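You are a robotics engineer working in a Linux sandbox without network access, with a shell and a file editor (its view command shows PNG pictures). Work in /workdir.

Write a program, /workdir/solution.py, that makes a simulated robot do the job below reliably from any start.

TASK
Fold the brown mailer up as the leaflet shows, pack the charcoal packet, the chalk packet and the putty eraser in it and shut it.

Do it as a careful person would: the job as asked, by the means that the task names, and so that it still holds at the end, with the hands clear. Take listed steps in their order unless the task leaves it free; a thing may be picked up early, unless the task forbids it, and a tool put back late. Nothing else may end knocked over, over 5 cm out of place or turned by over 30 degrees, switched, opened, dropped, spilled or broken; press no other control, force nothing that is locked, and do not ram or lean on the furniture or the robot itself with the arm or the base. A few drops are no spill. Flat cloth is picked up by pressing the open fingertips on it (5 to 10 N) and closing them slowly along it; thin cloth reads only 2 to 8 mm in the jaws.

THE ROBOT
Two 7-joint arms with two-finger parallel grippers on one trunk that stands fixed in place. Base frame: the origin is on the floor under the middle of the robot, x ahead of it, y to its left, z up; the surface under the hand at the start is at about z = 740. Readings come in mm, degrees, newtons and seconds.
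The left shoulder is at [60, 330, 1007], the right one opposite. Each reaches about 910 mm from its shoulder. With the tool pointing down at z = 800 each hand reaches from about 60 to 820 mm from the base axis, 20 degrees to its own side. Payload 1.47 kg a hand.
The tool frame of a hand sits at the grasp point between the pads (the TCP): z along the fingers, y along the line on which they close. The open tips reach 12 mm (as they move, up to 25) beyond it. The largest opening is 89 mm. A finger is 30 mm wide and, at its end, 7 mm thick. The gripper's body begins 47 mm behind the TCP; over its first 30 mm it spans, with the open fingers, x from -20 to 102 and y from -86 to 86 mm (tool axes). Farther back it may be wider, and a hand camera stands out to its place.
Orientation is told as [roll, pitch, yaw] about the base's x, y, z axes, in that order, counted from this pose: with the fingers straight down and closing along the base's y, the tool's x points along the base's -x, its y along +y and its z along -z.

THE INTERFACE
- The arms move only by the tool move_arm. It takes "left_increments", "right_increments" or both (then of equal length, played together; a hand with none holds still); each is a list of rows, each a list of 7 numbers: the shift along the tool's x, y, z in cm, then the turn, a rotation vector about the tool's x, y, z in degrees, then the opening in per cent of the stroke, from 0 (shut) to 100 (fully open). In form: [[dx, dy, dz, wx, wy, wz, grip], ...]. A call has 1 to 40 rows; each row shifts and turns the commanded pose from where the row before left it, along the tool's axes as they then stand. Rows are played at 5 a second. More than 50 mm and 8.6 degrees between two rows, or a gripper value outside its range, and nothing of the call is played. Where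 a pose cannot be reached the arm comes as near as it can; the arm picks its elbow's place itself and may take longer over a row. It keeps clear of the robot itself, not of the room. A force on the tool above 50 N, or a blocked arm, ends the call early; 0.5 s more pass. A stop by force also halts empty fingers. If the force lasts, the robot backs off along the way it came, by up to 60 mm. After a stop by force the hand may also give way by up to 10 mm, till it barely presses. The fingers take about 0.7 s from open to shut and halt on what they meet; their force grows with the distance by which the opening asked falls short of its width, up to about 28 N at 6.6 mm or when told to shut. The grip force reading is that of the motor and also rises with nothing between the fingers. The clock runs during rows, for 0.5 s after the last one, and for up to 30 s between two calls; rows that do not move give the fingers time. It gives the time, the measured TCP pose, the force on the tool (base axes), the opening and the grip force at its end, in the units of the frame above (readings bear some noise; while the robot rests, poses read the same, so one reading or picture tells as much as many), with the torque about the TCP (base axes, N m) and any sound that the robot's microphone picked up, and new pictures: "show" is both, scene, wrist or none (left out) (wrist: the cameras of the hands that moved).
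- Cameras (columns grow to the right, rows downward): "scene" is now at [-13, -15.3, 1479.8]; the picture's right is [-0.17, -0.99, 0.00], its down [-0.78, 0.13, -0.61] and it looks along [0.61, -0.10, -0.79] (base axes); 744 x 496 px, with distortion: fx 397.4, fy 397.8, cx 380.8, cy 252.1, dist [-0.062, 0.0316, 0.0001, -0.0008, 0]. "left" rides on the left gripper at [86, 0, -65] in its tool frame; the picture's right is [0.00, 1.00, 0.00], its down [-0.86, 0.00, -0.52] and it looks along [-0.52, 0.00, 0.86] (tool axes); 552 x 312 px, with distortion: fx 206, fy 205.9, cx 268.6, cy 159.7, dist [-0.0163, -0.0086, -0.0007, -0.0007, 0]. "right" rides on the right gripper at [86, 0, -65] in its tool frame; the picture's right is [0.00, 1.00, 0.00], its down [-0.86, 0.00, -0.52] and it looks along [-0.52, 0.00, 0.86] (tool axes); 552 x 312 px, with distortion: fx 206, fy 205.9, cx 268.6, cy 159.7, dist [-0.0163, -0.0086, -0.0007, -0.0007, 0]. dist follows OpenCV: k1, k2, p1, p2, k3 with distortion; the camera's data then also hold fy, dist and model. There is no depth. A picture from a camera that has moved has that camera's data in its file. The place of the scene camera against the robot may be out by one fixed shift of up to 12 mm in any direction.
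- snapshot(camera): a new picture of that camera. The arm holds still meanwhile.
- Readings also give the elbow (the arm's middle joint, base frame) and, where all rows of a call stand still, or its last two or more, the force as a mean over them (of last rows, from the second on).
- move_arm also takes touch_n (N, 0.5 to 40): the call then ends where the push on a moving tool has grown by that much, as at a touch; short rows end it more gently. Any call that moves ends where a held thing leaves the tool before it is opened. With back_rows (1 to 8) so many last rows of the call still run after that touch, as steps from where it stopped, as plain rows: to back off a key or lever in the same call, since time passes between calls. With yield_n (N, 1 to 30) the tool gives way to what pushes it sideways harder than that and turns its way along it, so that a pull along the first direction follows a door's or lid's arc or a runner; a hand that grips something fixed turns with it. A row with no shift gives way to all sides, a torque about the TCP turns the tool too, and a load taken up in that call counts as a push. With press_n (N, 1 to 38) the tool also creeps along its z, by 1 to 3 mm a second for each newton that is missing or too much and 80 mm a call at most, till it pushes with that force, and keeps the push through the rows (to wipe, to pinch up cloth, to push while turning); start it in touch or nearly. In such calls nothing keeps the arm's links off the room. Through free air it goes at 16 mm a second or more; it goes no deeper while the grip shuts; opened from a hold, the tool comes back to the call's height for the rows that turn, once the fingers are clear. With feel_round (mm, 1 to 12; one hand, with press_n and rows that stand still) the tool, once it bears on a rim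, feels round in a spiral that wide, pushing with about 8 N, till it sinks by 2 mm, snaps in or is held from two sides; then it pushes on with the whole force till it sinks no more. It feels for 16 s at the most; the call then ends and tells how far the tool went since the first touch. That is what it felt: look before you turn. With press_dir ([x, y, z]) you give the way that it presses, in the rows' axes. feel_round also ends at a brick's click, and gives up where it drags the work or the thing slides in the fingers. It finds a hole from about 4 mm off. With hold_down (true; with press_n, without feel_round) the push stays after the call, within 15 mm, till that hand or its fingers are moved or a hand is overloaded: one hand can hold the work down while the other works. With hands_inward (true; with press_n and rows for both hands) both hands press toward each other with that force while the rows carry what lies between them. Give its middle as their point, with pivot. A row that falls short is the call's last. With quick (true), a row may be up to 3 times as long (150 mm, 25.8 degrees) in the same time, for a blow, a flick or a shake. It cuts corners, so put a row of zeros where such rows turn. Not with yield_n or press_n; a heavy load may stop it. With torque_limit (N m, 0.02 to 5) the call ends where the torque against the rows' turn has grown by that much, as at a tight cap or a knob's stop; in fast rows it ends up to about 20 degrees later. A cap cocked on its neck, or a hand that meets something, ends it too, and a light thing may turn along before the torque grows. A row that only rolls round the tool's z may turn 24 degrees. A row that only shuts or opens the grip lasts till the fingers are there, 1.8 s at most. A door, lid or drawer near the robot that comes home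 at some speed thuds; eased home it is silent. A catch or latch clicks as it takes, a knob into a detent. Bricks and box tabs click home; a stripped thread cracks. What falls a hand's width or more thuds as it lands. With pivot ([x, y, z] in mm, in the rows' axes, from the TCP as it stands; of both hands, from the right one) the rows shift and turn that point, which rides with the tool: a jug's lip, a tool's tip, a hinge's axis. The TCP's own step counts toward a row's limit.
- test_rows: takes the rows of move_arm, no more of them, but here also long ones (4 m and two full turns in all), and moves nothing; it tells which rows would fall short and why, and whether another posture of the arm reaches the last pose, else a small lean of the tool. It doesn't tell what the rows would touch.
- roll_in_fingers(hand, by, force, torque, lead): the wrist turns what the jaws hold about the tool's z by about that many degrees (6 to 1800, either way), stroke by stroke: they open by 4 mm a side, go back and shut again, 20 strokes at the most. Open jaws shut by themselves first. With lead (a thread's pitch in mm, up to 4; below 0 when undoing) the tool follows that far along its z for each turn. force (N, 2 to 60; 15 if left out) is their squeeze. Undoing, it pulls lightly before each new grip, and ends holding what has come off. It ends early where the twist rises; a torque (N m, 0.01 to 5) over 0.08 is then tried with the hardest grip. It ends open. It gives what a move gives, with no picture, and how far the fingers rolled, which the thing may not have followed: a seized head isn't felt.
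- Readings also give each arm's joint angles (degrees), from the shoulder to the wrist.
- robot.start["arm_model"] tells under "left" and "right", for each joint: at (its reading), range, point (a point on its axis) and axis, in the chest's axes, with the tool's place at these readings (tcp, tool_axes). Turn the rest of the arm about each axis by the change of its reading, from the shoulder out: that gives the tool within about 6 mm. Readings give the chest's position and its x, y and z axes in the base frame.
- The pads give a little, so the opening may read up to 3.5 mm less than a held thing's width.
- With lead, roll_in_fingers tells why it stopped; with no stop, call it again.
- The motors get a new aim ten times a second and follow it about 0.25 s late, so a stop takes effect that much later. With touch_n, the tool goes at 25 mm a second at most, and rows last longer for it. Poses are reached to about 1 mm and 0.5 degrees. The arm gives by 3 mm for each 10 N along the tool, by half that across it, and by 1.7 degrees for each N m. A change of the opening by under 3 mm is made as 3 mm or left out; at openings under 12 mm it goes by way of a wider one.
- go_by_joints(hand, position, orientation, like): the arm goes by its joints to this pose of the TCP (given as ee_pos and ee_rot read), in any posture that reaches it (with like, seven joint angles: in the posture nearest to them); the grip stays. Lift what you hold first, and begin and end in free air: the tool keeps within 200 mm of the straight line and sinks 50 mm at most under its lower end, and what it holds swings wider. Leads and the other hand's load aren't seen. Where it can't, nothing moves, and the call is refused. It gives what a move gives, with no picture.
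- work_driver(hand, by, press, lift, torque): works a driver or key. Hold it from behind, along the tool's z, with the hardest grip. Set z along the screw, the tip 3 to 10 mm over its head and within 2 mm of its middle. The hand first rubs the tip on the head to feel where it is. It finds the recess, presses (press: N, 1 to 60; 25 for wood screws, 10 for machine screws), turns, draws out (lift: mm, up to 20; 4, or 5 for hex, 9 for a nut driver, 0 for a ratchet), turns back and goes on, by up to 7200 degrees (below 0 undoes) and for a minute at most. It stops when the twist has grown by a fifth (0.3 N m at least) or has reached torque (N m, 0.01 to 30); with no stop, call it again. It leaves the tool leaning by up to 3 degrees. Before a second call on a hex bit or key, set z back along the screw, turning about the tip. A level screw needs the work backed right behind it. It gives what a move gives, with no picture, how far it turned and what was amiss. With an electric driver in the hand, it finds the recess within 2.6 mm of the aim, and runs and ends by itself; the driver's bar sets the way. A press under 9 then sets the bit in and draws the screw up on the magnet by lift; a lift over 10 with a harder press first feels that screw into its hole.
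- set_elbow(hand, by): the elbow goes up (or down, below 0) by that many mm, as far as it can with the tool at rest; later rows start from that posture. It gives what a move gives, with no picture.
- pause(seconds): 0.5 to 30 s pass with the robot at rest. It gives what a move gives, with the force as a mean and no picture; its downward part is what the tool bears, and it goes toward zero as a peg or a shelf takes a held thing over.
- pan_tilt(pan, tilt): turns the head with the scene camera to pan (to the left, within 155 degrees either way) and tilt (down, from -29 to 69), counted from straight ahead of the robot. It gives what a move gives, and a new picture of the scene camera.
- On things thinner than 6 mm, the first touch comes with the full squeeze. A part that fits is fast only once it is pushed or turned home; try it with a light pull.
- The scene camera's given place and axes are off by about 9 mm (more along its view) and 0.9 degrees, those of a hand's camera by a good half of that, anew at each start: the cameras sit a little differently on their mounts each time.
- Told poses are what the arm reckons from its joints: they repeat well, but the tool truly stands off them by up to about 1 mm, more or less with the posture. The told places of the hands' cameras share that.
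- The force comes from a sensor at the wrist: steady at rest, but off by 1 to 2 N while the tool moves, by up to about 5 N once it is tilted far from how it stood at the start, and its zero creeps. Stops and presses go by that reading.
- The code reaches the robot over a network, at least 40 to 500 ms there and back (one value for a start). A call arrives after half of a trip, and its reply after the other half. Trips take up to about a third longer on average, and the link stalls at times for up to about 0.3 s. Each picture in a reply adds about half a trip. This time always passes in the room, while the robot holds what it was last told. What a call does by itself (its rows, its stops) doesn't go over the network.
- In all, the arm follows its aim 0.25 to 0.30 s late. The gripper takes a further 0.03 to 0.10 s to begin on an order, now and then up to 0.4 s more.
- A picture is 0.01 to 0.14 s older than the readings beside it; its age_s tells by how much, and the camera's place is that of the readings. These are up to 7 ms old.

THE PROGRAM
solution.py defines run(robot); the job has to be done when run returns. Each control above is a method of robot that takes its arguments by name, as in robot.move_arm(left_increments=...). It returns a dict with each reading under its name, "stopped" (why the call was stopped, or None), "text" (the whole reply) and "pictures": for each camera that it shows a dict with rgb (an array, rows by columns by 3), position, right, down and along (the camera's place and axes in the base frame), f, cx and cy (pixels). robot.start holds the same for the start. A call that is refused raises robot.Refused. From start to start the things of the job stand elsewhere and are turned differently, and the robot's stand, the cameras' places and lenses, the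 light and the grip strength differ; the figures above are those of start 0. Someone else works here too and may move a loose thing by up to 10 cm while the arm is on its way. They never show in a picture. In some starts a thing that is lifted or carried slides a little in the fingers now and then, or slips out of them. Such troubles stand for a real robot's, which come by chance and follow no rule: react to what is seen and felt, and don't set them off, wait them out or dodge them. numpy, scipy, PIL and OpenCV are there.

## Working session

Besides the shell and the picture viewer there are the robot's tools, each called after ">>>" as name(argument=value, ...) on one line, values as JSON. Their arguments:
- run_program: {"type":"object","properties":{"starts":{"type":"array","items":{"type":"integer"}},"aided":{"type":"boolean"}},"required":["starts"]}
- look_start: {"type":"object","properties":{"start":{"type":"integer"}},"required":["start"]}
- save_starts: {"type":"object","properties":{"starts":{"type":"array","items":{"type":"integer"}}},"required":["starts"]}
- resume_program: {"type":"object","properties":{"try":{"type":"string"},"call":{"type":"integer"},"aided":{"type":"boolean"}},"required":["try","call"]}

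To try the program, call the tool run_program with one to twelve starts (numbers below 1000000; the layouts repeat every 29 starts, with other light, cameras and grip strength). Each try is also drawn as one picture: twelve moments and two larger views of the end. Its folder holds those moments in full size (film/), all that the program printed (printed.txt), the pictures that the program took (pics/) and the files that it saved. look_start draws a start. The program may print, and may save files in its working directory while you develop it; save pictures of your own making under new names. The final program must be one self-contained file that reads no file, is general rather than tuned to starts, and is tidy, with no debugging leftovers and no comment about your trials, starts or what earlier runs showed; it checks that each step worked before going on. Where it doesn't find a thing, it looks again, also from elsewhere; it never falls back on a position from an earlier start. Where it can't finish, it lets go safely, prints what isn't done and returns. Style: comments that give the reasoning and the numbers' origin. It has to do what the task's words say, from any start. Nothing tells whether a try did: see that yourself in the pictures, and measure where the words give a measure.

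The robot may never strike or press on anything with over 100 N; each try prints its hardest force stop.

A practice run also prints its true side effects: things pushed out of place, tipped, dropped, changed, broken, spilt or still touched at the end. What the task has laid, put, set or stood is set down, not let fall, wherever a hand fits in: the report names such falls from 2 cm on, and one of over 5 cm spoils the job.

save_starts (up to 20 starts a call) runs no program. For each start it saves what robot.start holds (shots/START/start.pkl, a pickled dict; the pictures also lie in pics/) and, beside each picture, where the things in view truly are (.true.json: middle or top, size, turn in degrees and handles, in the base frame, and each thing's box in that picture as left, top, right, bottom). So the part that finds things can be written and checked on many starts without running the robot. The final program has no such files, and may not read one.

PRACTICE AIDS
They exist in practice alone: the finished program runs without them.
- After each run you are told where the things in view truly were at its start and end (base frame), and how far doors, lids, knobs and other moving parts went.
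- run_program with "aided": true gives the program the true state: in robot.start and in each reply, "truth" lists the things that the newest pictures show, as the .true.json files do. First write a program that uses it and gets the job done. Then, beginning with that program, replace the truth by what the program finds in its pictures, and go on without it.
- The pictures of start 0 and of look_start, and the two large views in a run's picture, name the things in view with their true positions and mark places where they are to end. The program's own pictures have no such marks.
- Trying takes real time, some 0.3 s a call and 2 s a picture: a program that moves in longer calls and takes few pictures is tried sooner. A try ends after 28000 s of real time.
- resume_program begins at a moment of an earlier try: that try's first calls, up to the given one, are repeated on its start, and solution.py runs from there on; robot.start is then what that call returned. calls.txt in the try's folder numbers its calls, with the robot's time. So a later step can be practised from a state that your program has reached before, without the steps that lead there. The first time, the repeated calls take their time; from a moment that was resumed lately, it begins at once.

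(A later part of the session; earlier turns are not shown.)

View /tmp/m1.png

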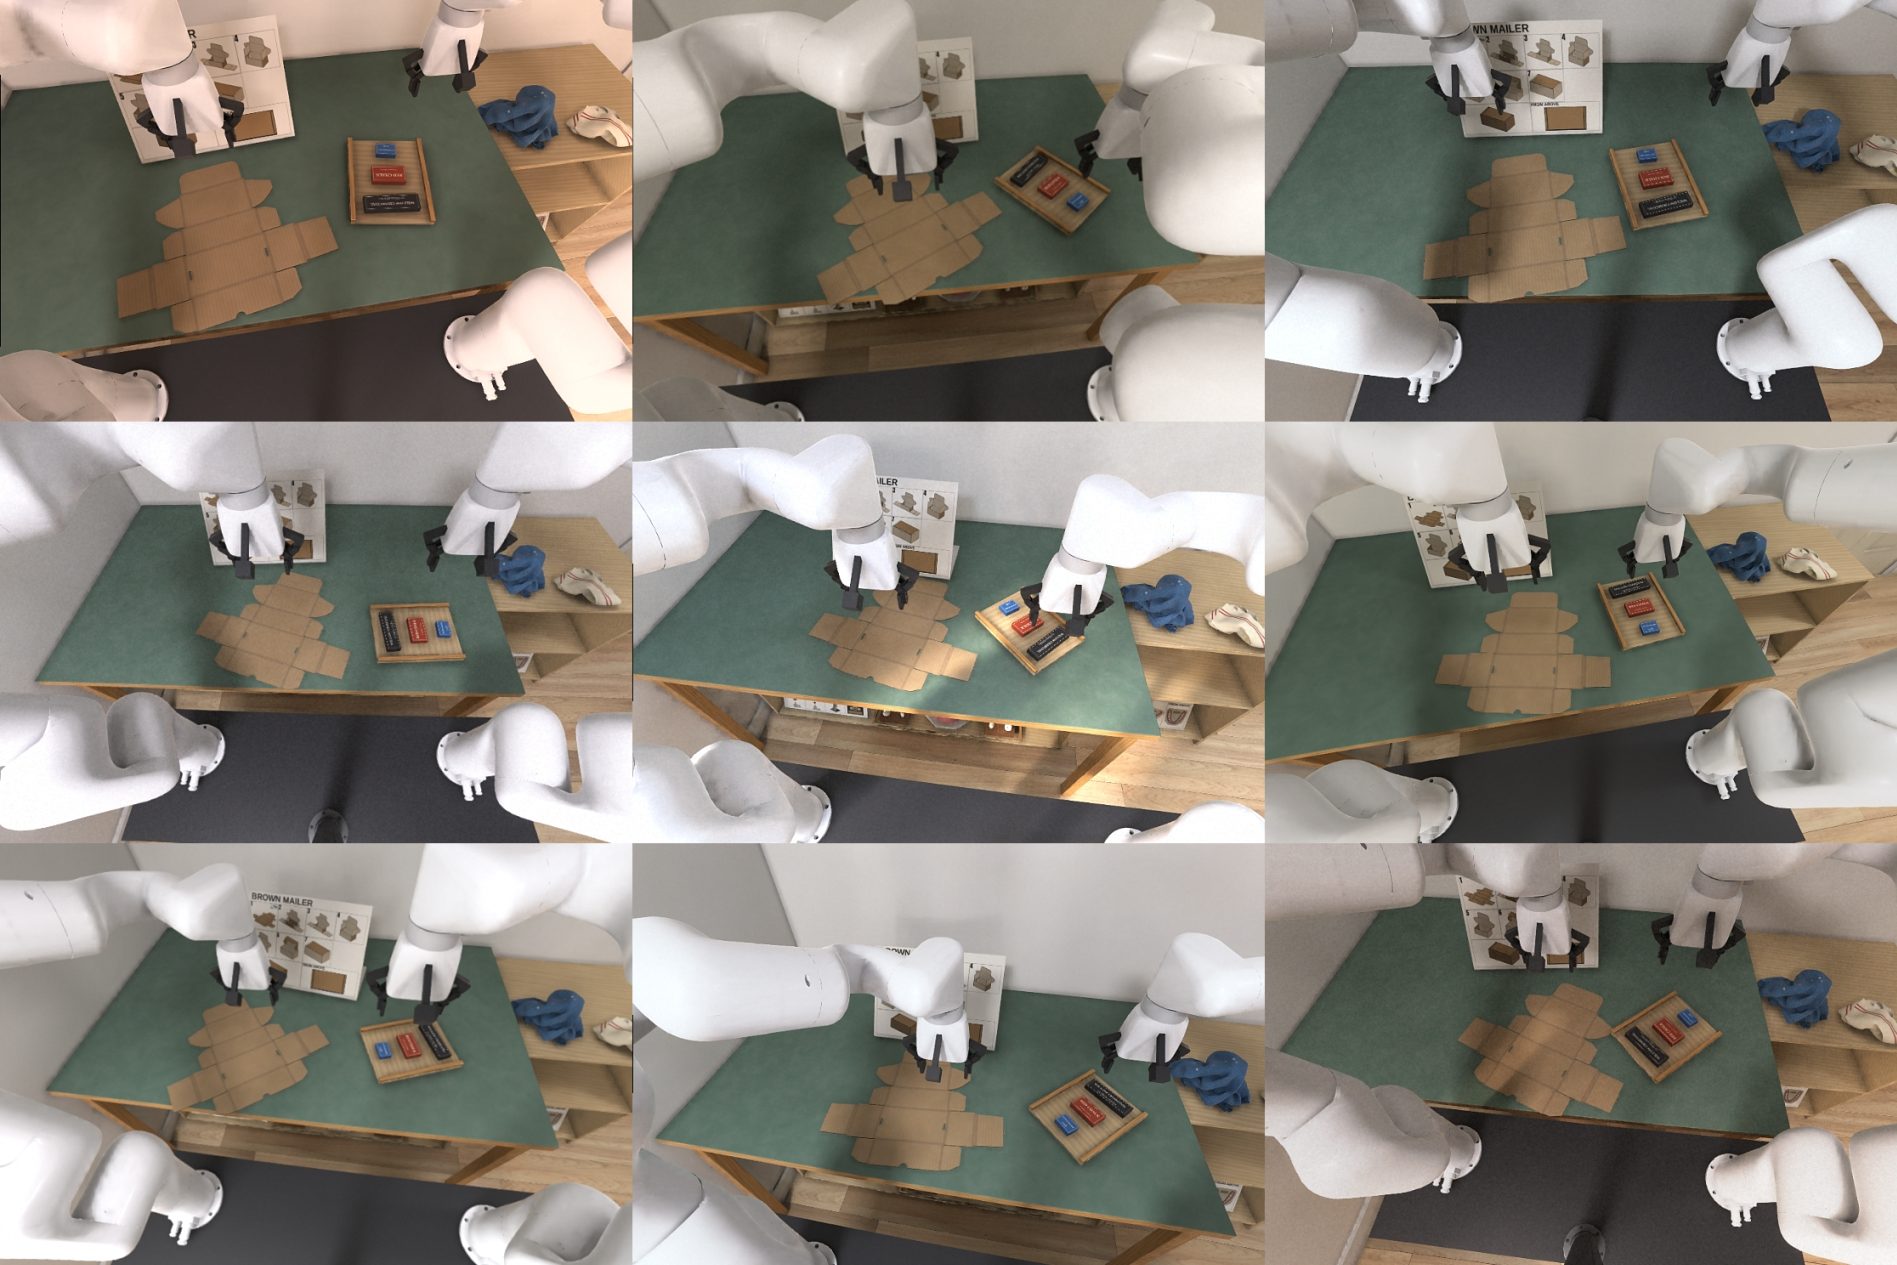

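View /tmp/m2.png

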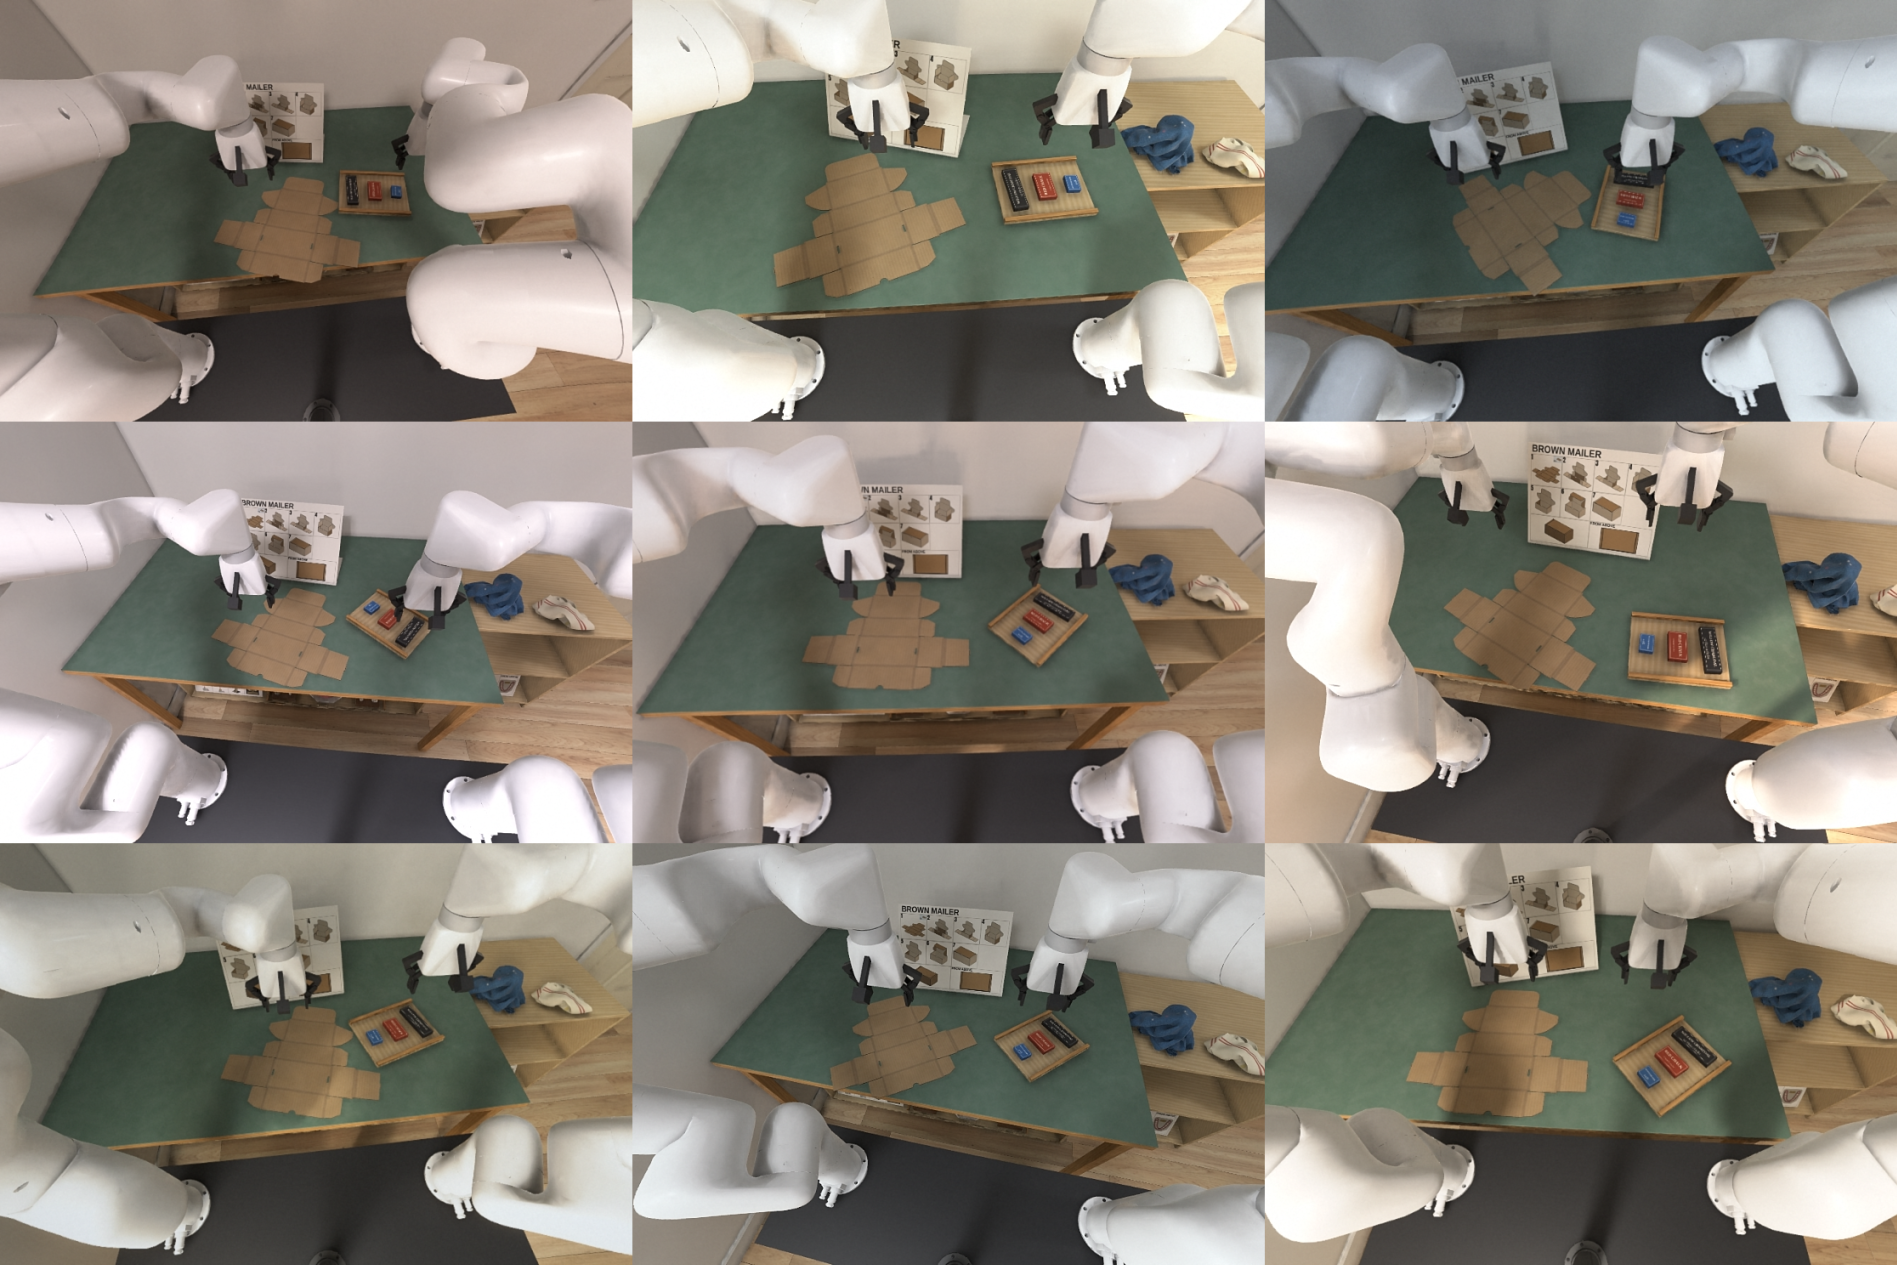

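```bash
cd /workdir; python3 - <<'E'
import json,numpy as np,collections
acc=collections.defaultdict(list)
for s in range(29):
  T={}
  for c in ['scene','left','right']:
    for t in json.load(open(f'/workdir/shots/{s}/pics/000_{c}.true.json'))['things']:
        T[t['name']]=t
  m=T['brown mailer'];a=np.radians(m['yaw']);R=np.array([[np.cos(a),-np.sin(a),0],[np.sin(a),np.cos(a),0],[0,0,1]]);c=np.array(m['centre'])
  for n,t in T.items():
    if 'pivot' in t:
        h=t.get('handles',[[np.nan]*3])[0]
        acc[n].append(np.r_[R.T@(np.array(t['centre'])-c),R.T@(np.array(t['pivot'])-c),R.T@np.array(t['axis']),R.T@(np.array(h)-c),t['shut_open']])
    if n=='mailer leaflet': print(s,t)
    if n=='brown mailer inside': acc[n].append(R.T@(np.array(t['top'])-c))
np.set_printoptions(precision=1,suppress=True,linewidth=200)
for n in sorted(acc): print(n.ljust(32),len(acc[n]),np.mean(acc[n],0))
E
```

```text
7 {'name': 'mailer leaflet', 'centre': [759.0, 194.0, 873.0], 'size': [420.0, 193.0, 265.0], 'yaw': -88.0, 'tilt': 0, 'foot_top_z': [740.0, 1005.0], 'box': [404, 165, 595, 378]}
11 {'name': 'mailer leaflet', 'centre': [767.0, 168.0, 873.0], 'size': [420.0, 193.0, 265.0], 'yaw': -89.0, 'tilt': 0, 'foot_top_z': [740.0, 1005.0], 'box': [397, 165, 595, 379]}
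brown mailer back wall           29 [ 0.1 88.3  0.   0.1 51.4  0.   1.  -0.   0.   nan  nan  nan 90.   0. ]
brown mailer front wall          19 [  0.1 -87.6   0.    0.2 -51.5   0.   -1.    0.    0.    nan   nan   nan  90.    0. ]
brown mailer inside              29 [0.2 4.1 2. ]
brown mailer left back ear       24 [-112.5   86.5    0.   -89.8   88.9    0.     0.     1.     0.  -129.3   82.9    0.    90.     0. ]
brown mailer left front ear      15 [-112.6  -86.4    0.   -89.8  -88.6    0.     0.     1.     0.  -129.4  -82.6    0.    90.     0. ]
brown mailer left inner wall     6 [-208.6    0.6    0.  -172.8    0.5    0.     0.     1.     0.  -237.1    0.8    0.    90.     0. ]
brown mailer left lid wing       13 [-108.9  173.3    0.   -82.1  172.8    0.    -0.     1.     0.  -138.   182.     0.    90.     0. ]
brown mailer left outer wall     23 [-129.8   -0.1    0.   -93.1    0.     0.    -0.     1.     0.     nan    nan    nan   90.     0. ]
brown mailer left wall top       15 [-169.6    0.3    0.  -166.2    0.1    0.     0.     1.     0.     nan    nan    nan   90.     0. ]
brown mailer lid                 23 [  0.1 174.5   0.    0.1 124.5   0.    1.    0.    0.    nan   nan   nan  90.    0. ]
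brown mailer right back ear      27 [112.8  86.6   0.   90.   88.7   0.   -0.   -1.    0.  129.6  82.8   0.   90.    0. ]
brown mailer right front ear     16 [112.7 -86.5   0.   89.8 -88.7   0.   -0.   -1.    0.  129.3 -82.7   0.   90.    0. ]
brown mailer right inner wall    12 [209.   -0.3   0.  173.2  -0.2   0.   -0.   -1.    0.  237.2  -0.5   0.   90.    0. ]
brown mailer right lid wing      18 [108.9 173.6   0.   82.  172.8   0.    0.   -1.    0.  138.1 182.5   0.   90.    0. ]
brown mailer right outer wall    24 [130.2   0.1   0.   93.4  -0.    0.   -0.   -1.    0.    nan   nan   nan  90.    0. ]
brown mailer right wall top      19 [169.9  -0.    0.  166.4  -0.    0.   -0.   -1.    0.    nan   nan   nan  90.    0. ]
brown mailer tuck flap           10 [ -0.1 257.1   0.   -0.1 224.    0.    1.   -0.    0.   -0.1 282.2   0.   90.    0. ]
```

```bash
mkdir -p /workdir/dev; cd /workdir; cat > dev/lib0.py <<'E'
import numpy as np, cv2, json, pickle
from scipy.spatial.transform import Rotation as Rot
R0=np.diag([-1.,1.,-1.])
def rot_of(rpy): return Rot.from_euler('xyz',rpy,degrees=True).as_matrix()@R0
def rpy_of(R): return Rot.from_matrix(R@R0).as_euler('xyz',degrees=True)
def Rax(ax,deg):
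    ax=np.asarray(ax,float); return Rot.from_rotvec(ax/np.linalg.norm(ax)*np.radians(deg)).as_matrix()
class Bot:
    def __init__(s,robot):
        s.r=robot; s.last=robot.start
        s.grip={h:min(100,robot.start[h+'_grip_width']/0.888) for h in('left','right')}
    def pose(s,h): return np.array(s.last[h+'_ee_pos']),rot_of(s.last[h+'_ee_rot'])
    def rows(s,h,way,step=45,ang=8):
        p,R=s.pose(h); out=[]; g=s.grip[h]
        for w in way:
            q,Q=np.asarray(w[0],float),w[1]; g=w[2] if len(w)>2 else g
            rv=Rot.from_matrix(R.T@Q).as_rotvec(degrees=True)
            n=int(max(1,np.ceil(np.linalg.norm(q-p)/step),np.ceil(np.linalg.norm(rv)/ang)))
            d=(q-p)/n
            for i in range(n):
                out.append([*(R.T@d/10),*(rv/n),g]); R=R@Rot.from_rotvec(rv/n,degrees=True).as_matrix()
            p=q
        s.grip[h]=g
        return [[float(x) for x in r] for r in out]
    def go(s,h,way,step=45,ang=8,**kw):
        rows=s.rows(h,way,step,ang)
        for i in range(0,len(rows),40):
            s.last=s.r.move_arm(**{h+'_increments':rows[i:i+40]},**kw)
            if s.last['stopped']: print('STOP',s.last['stopped']); break
        return s.last
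E
cat dev/lib0.py > solution.py; cat >> solution.py <<'E'
def run(robot):
    b=Bot(robot)
    T={t['name']:t for t in robot.start['truth']['things']} if isinstance(robot.start['truth'],dict) else {t['name']:t for t in robot.start['truth']}
    print(type(robot.start['truth']),list(T))
    print([a for a in dir(robot) if not a.startswith('_')])
    for y,z,x in [(300,930,600),(200,930,600),(100,930,600),(280,850,570),(110,850,570)]:
        r=b.go('left',[([x,y,z],rot_of([0,-25,0]))],show='wrist')
    print(r['text'])
    print(r['truth'])
    m=T['brown mailer'];c=np.array(m['centre']);a=m['yaw']
    M=Rax([0,0,1],a)
    for u,v in [(0,200),(-130,150),(0,0),(-160,0),(160,0),(0,-80)]:
        R=rot_of([0,31,a+90])
        cam=c+M@[u,v+20,170]
        r=b.go('left',[(cam-R@[86,0,-65],R)],show='both')
        print(r['text'])
E
```

```text
(no output)
```

>>> run_program(starts=[7], aided=true)

```text
start 7: the program ran to its end; ended at 27 s after 11 calls; force stops 0; side effects: none; picture: runs/003_start7/film.png
truly, at the start (base frame, mm): brown mailer middle [299.0, 194.0, 741.0], turned -82.0 degrees; charcoal packet middle [462.0, -105.0, 757.0], turned 15.0 degrees; brown mailer inside top [303.0, 195.0, 743.0], turned -82.0 degrees; chalk packet middle [480.0, -189.0, 757.0], turned 12.0 degrees; putty eraser middle [497.0, -269.0, 757.0], turned 9.0 degrees; brown mailer lid middle [472.0, 219.0, 741.0], turned to -0.0 degrees (shut 90.0, open 0.0); brown mailer left lid wing middle [455.0, 326.0, 741.0], turned to 0.0 degrees (shut 90.0, open 0.0); goods board middle [479.0, -185.0, 750.0], turned 12.0 degrees; brown mailer tuck flap middle [554.0, 231.0, 741.0], turned to -0.0 degrees (shut 90.0, open 0.0); brown mailer back wall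 middle [386.0, 207.0, 741.0], turned to -0.0 degrees (shut 90.0, open 0.0); brown mailer left back ear middle [369.0, 318.0, 741.0], turned to 0.0 degrees (shut 90.0, open 0.0); brown mailer right lid wing middle [486.0, 111.0, 741.0], turned to 0.0 degrees (shut 90.0, open 0.0); brown mailer right back ear middle [401.0, 95.0, 741.0], turned to 0.0 degrees (shut 90.0, open 0.0); brown mailer left outer wall middle [281.0, 323.0, 741.0], turned to -0.0 degrees (shut 90.0, open 0.0); brown mailer left wall top middle [275.0, 362.0, 741.0], turned to 0.0 degrees (shut 90.0, open 0.0); mailer leaflet middle [759.0, 194.0, 873.0], turned -88.0 degrees
truly, at the end (base frame, mm): brown mailer middle [299.0, 194.0, 741.0], turned -82.0 degrees; charcoal packet middle [462.0, -105.0, 757.0], turned 15.0 degrees; brown mailer inside top [303.0, 195.0, 743.0], turned -82.0 degrees; chalk packet middle [480.0, -189.0, 757.0], turned 12.0 degrees; putty eraser middle [497.0, -269.0, 757.0], turned 9.0 degrees; brown mailer front wall middle [212.0, 182.0, 741.0], turned to -0.0 degrees (shut 90.0, open 0.0); brown mailer back wall middle [386.0, 207.0, 741.0], turned to -0.0 degrees (shut 90.0, open 0.0); brown mailer right outer wall middle [317.0, 65.0, 741.0], turned to -0.0 degrees (shut 90.0, open 0.0); brown mailer right front ear middle [229.0, 70.0, 741.0], turned to -0.0 degrees (shut 90.0, open 0.0); brown mailer left front ear middle [197.0, 293.0, 741.0], turned to -0.0 degrees (shut 90.0, open 0.0); brown mailer left outer wall middle [281.0, 323.0, 741.0], turned to -0.0 degrees (shut 90.0, open 0.0); brown mailer right back ear middle [401.0, 95.0, 741.0], turned to 0.0 degrees (shut 90.0, open 0.0); brown mailer left back ear middle [369.0, 318.0, 741.0], turned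 to 0.0 degrees (shut 90.0, open 0.0); brown mailer right wall top middle [323.0, 26.0, 741.0], turned to 0.0 degrees (shut 90.0, open 0.0); brown mailer left wall top middle [275.0, 362.0, 741.0], turned to 0.0 degrees (shut 90.0, open 0.0); brown mailer lid middle [472.0, 219.0, 741.0], turned to -0.0 degrees (shut 90.0, open 0.0)
truly, parts that move: brown mailer lid turns from 90 (shut) to 0 (open) degrees: -0 at the start, -0 to -0 on the way, -0 at the end; brown mailer left lid wing turns from 90 (shut) to 0 (open) degrees: 0 at the start, 0 to 0 on the way, 0 at the end; brown mailer tuck flap turns from 90 (shut) to 0 (open) degrees: -0 at the start, -0 to -0 on the way, -0 at the end; brown mailer back wall turns from 90 (shut) to 0 (open) degrees: -0 at the start, -0 to -0 on the way, -0 at the end; brown mailer left back ear turns from 90 (shut) to 0 (open) degrees: 0 at the start, 0 to 0 on the way, 0 at the end; brown mailer right lid wing turns from 90 (shut) to 0 (open) degrees: 0 at the start, 0 to 0 on the way, 0 at the end; brown mailer right back ear turns from 90 (shut) to 0 (open) degrees: 0 at the start, 0 to 0 on the way, 0 at the end; brown mailer left outer wall turns from 90 (shut) to 0 (open) degrees: -0 at the start, -0 to -0 on the way, -0 at the end
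the tool's z of: [70.0, -330.0]
chest position: [0.2, 0.1, 1007.0]
chest axes: [[1.0, 0.0, 0.0], [0.0, 1.0, 0.0], [0.0, 0.0, 1.0]]
head pan, tilt: [5.8, 56.7]
time: 20.0
left_ee_pos: [336.6, 359.8, 811.3]
left_ee_rot: [0.2, 30.6, 8.2]
left_contact_force: [-0.1, 0.6, -0.2]
left_ft_torque: [-0.08, 0.0, 0.04]
left_grip_width: 88.8
left_grip_force: 0.0
left_joint angles: [89.9, -58.0, -91.7, 135.8, -45.1, 88.2, -136.4]
left_elbow: [112.0, 578.9, 1161.1]
right_ee_pos: [550.1, -331.1, 966.0]
right_ee_rot: [-0.1, 0.0, 0.0]
right_contact_force: [0.1, 0.1, -0.1]
right_ft_torque: [-0.02, 0.02, 0.0]
right_grip_width: 88.8
right_grip_force: 0.0
right_joint angles: [105.1, -43.8, -85.2, 109.3, -44.6, 79.4, -147.9]
right_elbow: [162.8, -509.1, 1221.9]
left joints allow a turn about the tool's z of: [50.0, -350.0]
chest position: [0.2, 0.1, 1007.0]
chest axes: [[1.0, 0.0, 0.0], [0.0, 1.0, 0.0], [0.0, 0.0, 1.0]]
head pan, tilt: [5.8, 56.7]
time: 23.5
left_ee_pos: [380.7, 45.2, 811.1]
left_ee_rot: [-0.1, 30.8, 8.0]
left_contact_force: [0.0, 0.6, -0.1]
left_ft_torque: [-0.08, 0.01, 0.04]
left_grip_width: 88.8
left_grip_force: 0.0
left_joint angles: [148.0, -62.3, -103.1, 112.8, -36.3, 75.9, -108.4]
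left_elbow: [311.9, 427.0, 1133.2]
right_ee_pos: [550.0, -331.1, 966.0]
right_ee_rot: [-0.1, 0.0, 0.0]
right_contact_force: [0.1, 0.4, 0.0]
right_ft_torque: [-0.05, 0.01, 0.01]
right_grip_width: 88.8
right_grip_force: 0.1
right_joint angles: [105.1, -43.8, -85.2, 109.3, -44.6, 79.4, -147.9]
right_elbow: [162.8, -509.1, 1221.9]
left joints allow a turn about the tool's z of: [80.0, -310.0]
chest position: [0.2, 0.1, 1007.0]
chest axes: [[1.0, 0.0, 0.0], [0.0, 1.0, 0.0], [0.0, 0.0, 1.0]]
head pan, tilt: [5.8, 56.7]
time: 26.1
left_ee_pos: [280.2, 191.0, 811.6]
left_ee_rot: [0.0, 31.4, 8.1]
left_contact_force: [0.2, 0.5, -0.2]
left_ft_torque: [-0.08, 0.03, 0.04]
left_grip_width: 88.8
left_grip_force: 0.1
left_joint angles: [109.0, -58.7, -89.8, 144.8, -38.7, 75.0, -113.6]
left_elbow: [191.1, 549.9, 1159.0]
right_ee_pos: [550.2, -331.2, 966.1]
right_ee_rot: [-0.1, 0.0, -0.1]
right_contact_force: [0.2, 0.2, 0.0]
right_ft_torque: [-0.03, 0.04, 0.01]
right_grip_width: 88.8
right_grip_force: 0.1
right_joint angles: [105.1, -43.8, -85.2, 109.3, -44.6, 79.4, -147.9]
right_elbow: [162.8, -509.1, 1221.9]
left joints allow a turn about the tool's z of: [80.0, -330.0]
chest position: [0.2, 0.1, 1007.0]
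chest axes: [[1.0, 0.0, 0.0], [0.0, 1.0, 0.0], [0.0, 0.0, 1.0]]
head pan, tilt: [5.8, 56.7]
```

```bash
cd /workdir; ls runs/*/ runs/*/pics runs/*/film; head -c 2500 runs/003_start7/printed.txt; cat runs/003_start7/calls.txt; python3 -c "
import cv2,numpy as np,glob
f=sorted(glob.glob('runs/003_start7/pics/*left.png'))
print(f)
ims=[cv2.resize(cv2.imread(x),None,fx=1.7,fy=1.7,interpolation=cv2.INTER_CUBIC) for x in f]
ims=ims[-11:]
cv2.imwrite('/tmp/a.png',np.vstack([np.hstack(ims[0:2]),np.hstack(ims[2:4]),np.hstack(ims[4:6])]))
cv2.imwrite('/tmp/b.png',np.vstack([np.hstack(ims[5:7]),np.hstack(ims[7:9]),np.hstack(ims[9:11])]))
"
```

```text
runs/003_start7/:
calls.txt
film
film.png
pics
printed.txt
solution.py

runs/003_start7/film:
00_0s.png
01_7s.png
02_7s.png
03_12s.png
04_14s.png
05_17s.png
06_17s.png
07_20s.png
08_23s.png
09_26s.png
10_26s.png
11_27s.png

runs/003_start7/pics:
000_left.json
000_left.png
000_right.json
000_right.png
000_scene.json
000_scene.png
001_left.json
001_left.png
002_left.json
002_left.png
003_left.json
003_left.png
004_left.json
004_left.png
006_left.json
006_left.png
007_left.json
007_left.png
007_scene.json
007_scene.png
008_left.json
008_left.png
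008_scene.json
008_scene.png
009_left.json
009_left.png
009_scene.json
009_scene.png
010_left.json
010_left.png
010_scene.json
010_scene.png
011_left.json
011_left.png
011_scene.json
011_scene.png
012_left.json
012_left.png
012_scene.json
012_scene.png
<class 'list'> ['brown mailer', 'charcoal packet', 'brown mailer inside', 'chalk packet', 'putty eraser', 'brown mailer lid', 'brown mailer left lid wing', 'goods board', 'brown mailer tuck flap', 'brown mailer back wall', 'brown mailer left back ear', 'brown mailer right lid wing', 'brown mailer right back ear', 'brown mailer left outer wall', 'brown mailer left wall top', 'mailer leaflet']
['Refused', 'start']
time: 9.9
left_ee_pos: [569.4, 111.0, 849.8]
left_ee_rot: [0.0, -25.1, -0.2]
left_contact_force: [0.1, -0.4, 0.2]
left_ft_torque: [0.06, 0.03, 0.02]
left_grip_width: 88.8
left_grip_force: 0.0
left_joint angles: [136.2, -47.8, -101.9, 121.9, -84.5, 53.2, -99.9]
left_elbow: [257.9, 448.0, 1196.0]
right_ee_pos: [549.9, -330.9, 966.0]
right_ee_rot: [-0.1, 0.0, 0.0]
right_contact_force: [-0.1, -0.1, 0.2]
right_ft_torque: [0.01, -0.01, 0.0]
right_grip_width: 88.8
right_grip_force: 0.0
right_joint angles: [105.1, -43.8, -85.2, 109.3, -44.6, 79.4, -147.9]
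right_elbow: [163.0, -509.1, 1222.0]
left joints allow a turn about the tool's z of: [70.0, -280.0]
chest position: [0.2, 0.1, 1007.0]
chest axes: [[1.0, 0.0, 0.0], [0.0, 1.0, 0.0], [0.0, 0.0, 1.0]]
head pan, tilt: [5.8, 56.7]
[{'name': 'brown mailer', 'centre': [299.0, 194.0, 741.0], 'size': [186.0, 103.0, 3.0], 'yaw': -82.0, 'tilt': 0, 'foot_top_z': [740.0, 743.0]}, {'name': 'charcoal packet', 'centre': [462.0, -105.0, 757.0], 'size': [135.0, 42.0, 16.0], 'yaw': 15.0, 'tilt': 0, 'foot_top_z': [749.0, 765.0]}, {'name': 'brown mailer inside', 'top': [303.0, 195.0, 743.0], 'size': [142.0, 76.0], 'yaw': -82.0}, {'name': 'chalk packet', 'centre': [480.0, -189.0, 757.0], 'size': [85.0, 50.0, 16.0], 'yaw': 12.0, 'tilt': 0, 'foot_top_z': [749.0, 765.0]}, {'name': 'putty eraser', 'centre': [497.0, -269.0, 757.0], 'size': [52.0, 38.0, 16.0], 'yaw': 9.0, 'tilt': 0, 'foot_top_z': [749.0, 765.0]}, {'name': 'brown mailer right lid wing', 'centre': [486.0, 111.0, 741.0], 'handles': [[499.0, 83.0, 741.0]], 'moves': 'turns', 'axis': [-0.99, -0.14, 0.0], 'pivot': [482.0, 137.0, 741.0], 'now': 0.0, 'shut_open': [90.0, 0.0]}, {'name': 'brown mailer tuck flap', 'centre': [554.0, 231.0, 741.0], 'handles': [[578.0, 234.0, 741.0]], 'moves': 'turns', 'axis': [0.14, -0.99, 0.0], 'pivot': [521.0, 226.0, 741.0], 'now': -0.0, 'shut_open': [90.0, 0.0]}, {'name': 'brown mailer lid', 'centre': [472.0, 219.0, 741.0], 'moves': 'turns', 'axis': [0.14, -0.99, 0.0], 'pivot': [422.0, 212.0, 741.0], 'now': -0.0, 'shut_open': [90.0, 0.0]}, {'1 1.5 s move_arm
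2 3.1 s move_arm
3 4.7 s move_arm
4 7.4 s move_arm
5 9.9 s move_arm
6 12.5 s move_arm
7 14.4 s move_arm
8 17.3 s move_arm
9 20.0 s move_arm
10 23.5 s move_arm
11 26.1 s move_arm
['runs/003_start7/pics/000_left.png', 'runs/003_start7/pics/001_left.png', 'runs/003_start7/pics/002_left.png', 'runs/003_start7/pics/003_left.png', 'runs/003_start7/pics/004_left.png', 'runs/003_start7/pics/006_left.png', 'runs/003_start7/pics/007_left.png', 'runs/003_start7/pics/008_left.png', 'runs/003_start7/pics/009_left.png', 'runs/003_start7/pics/010_left.png', 'runs/003_start7/pics/011_left.png', 'runs/003_start7/pics/012_left.png']
```

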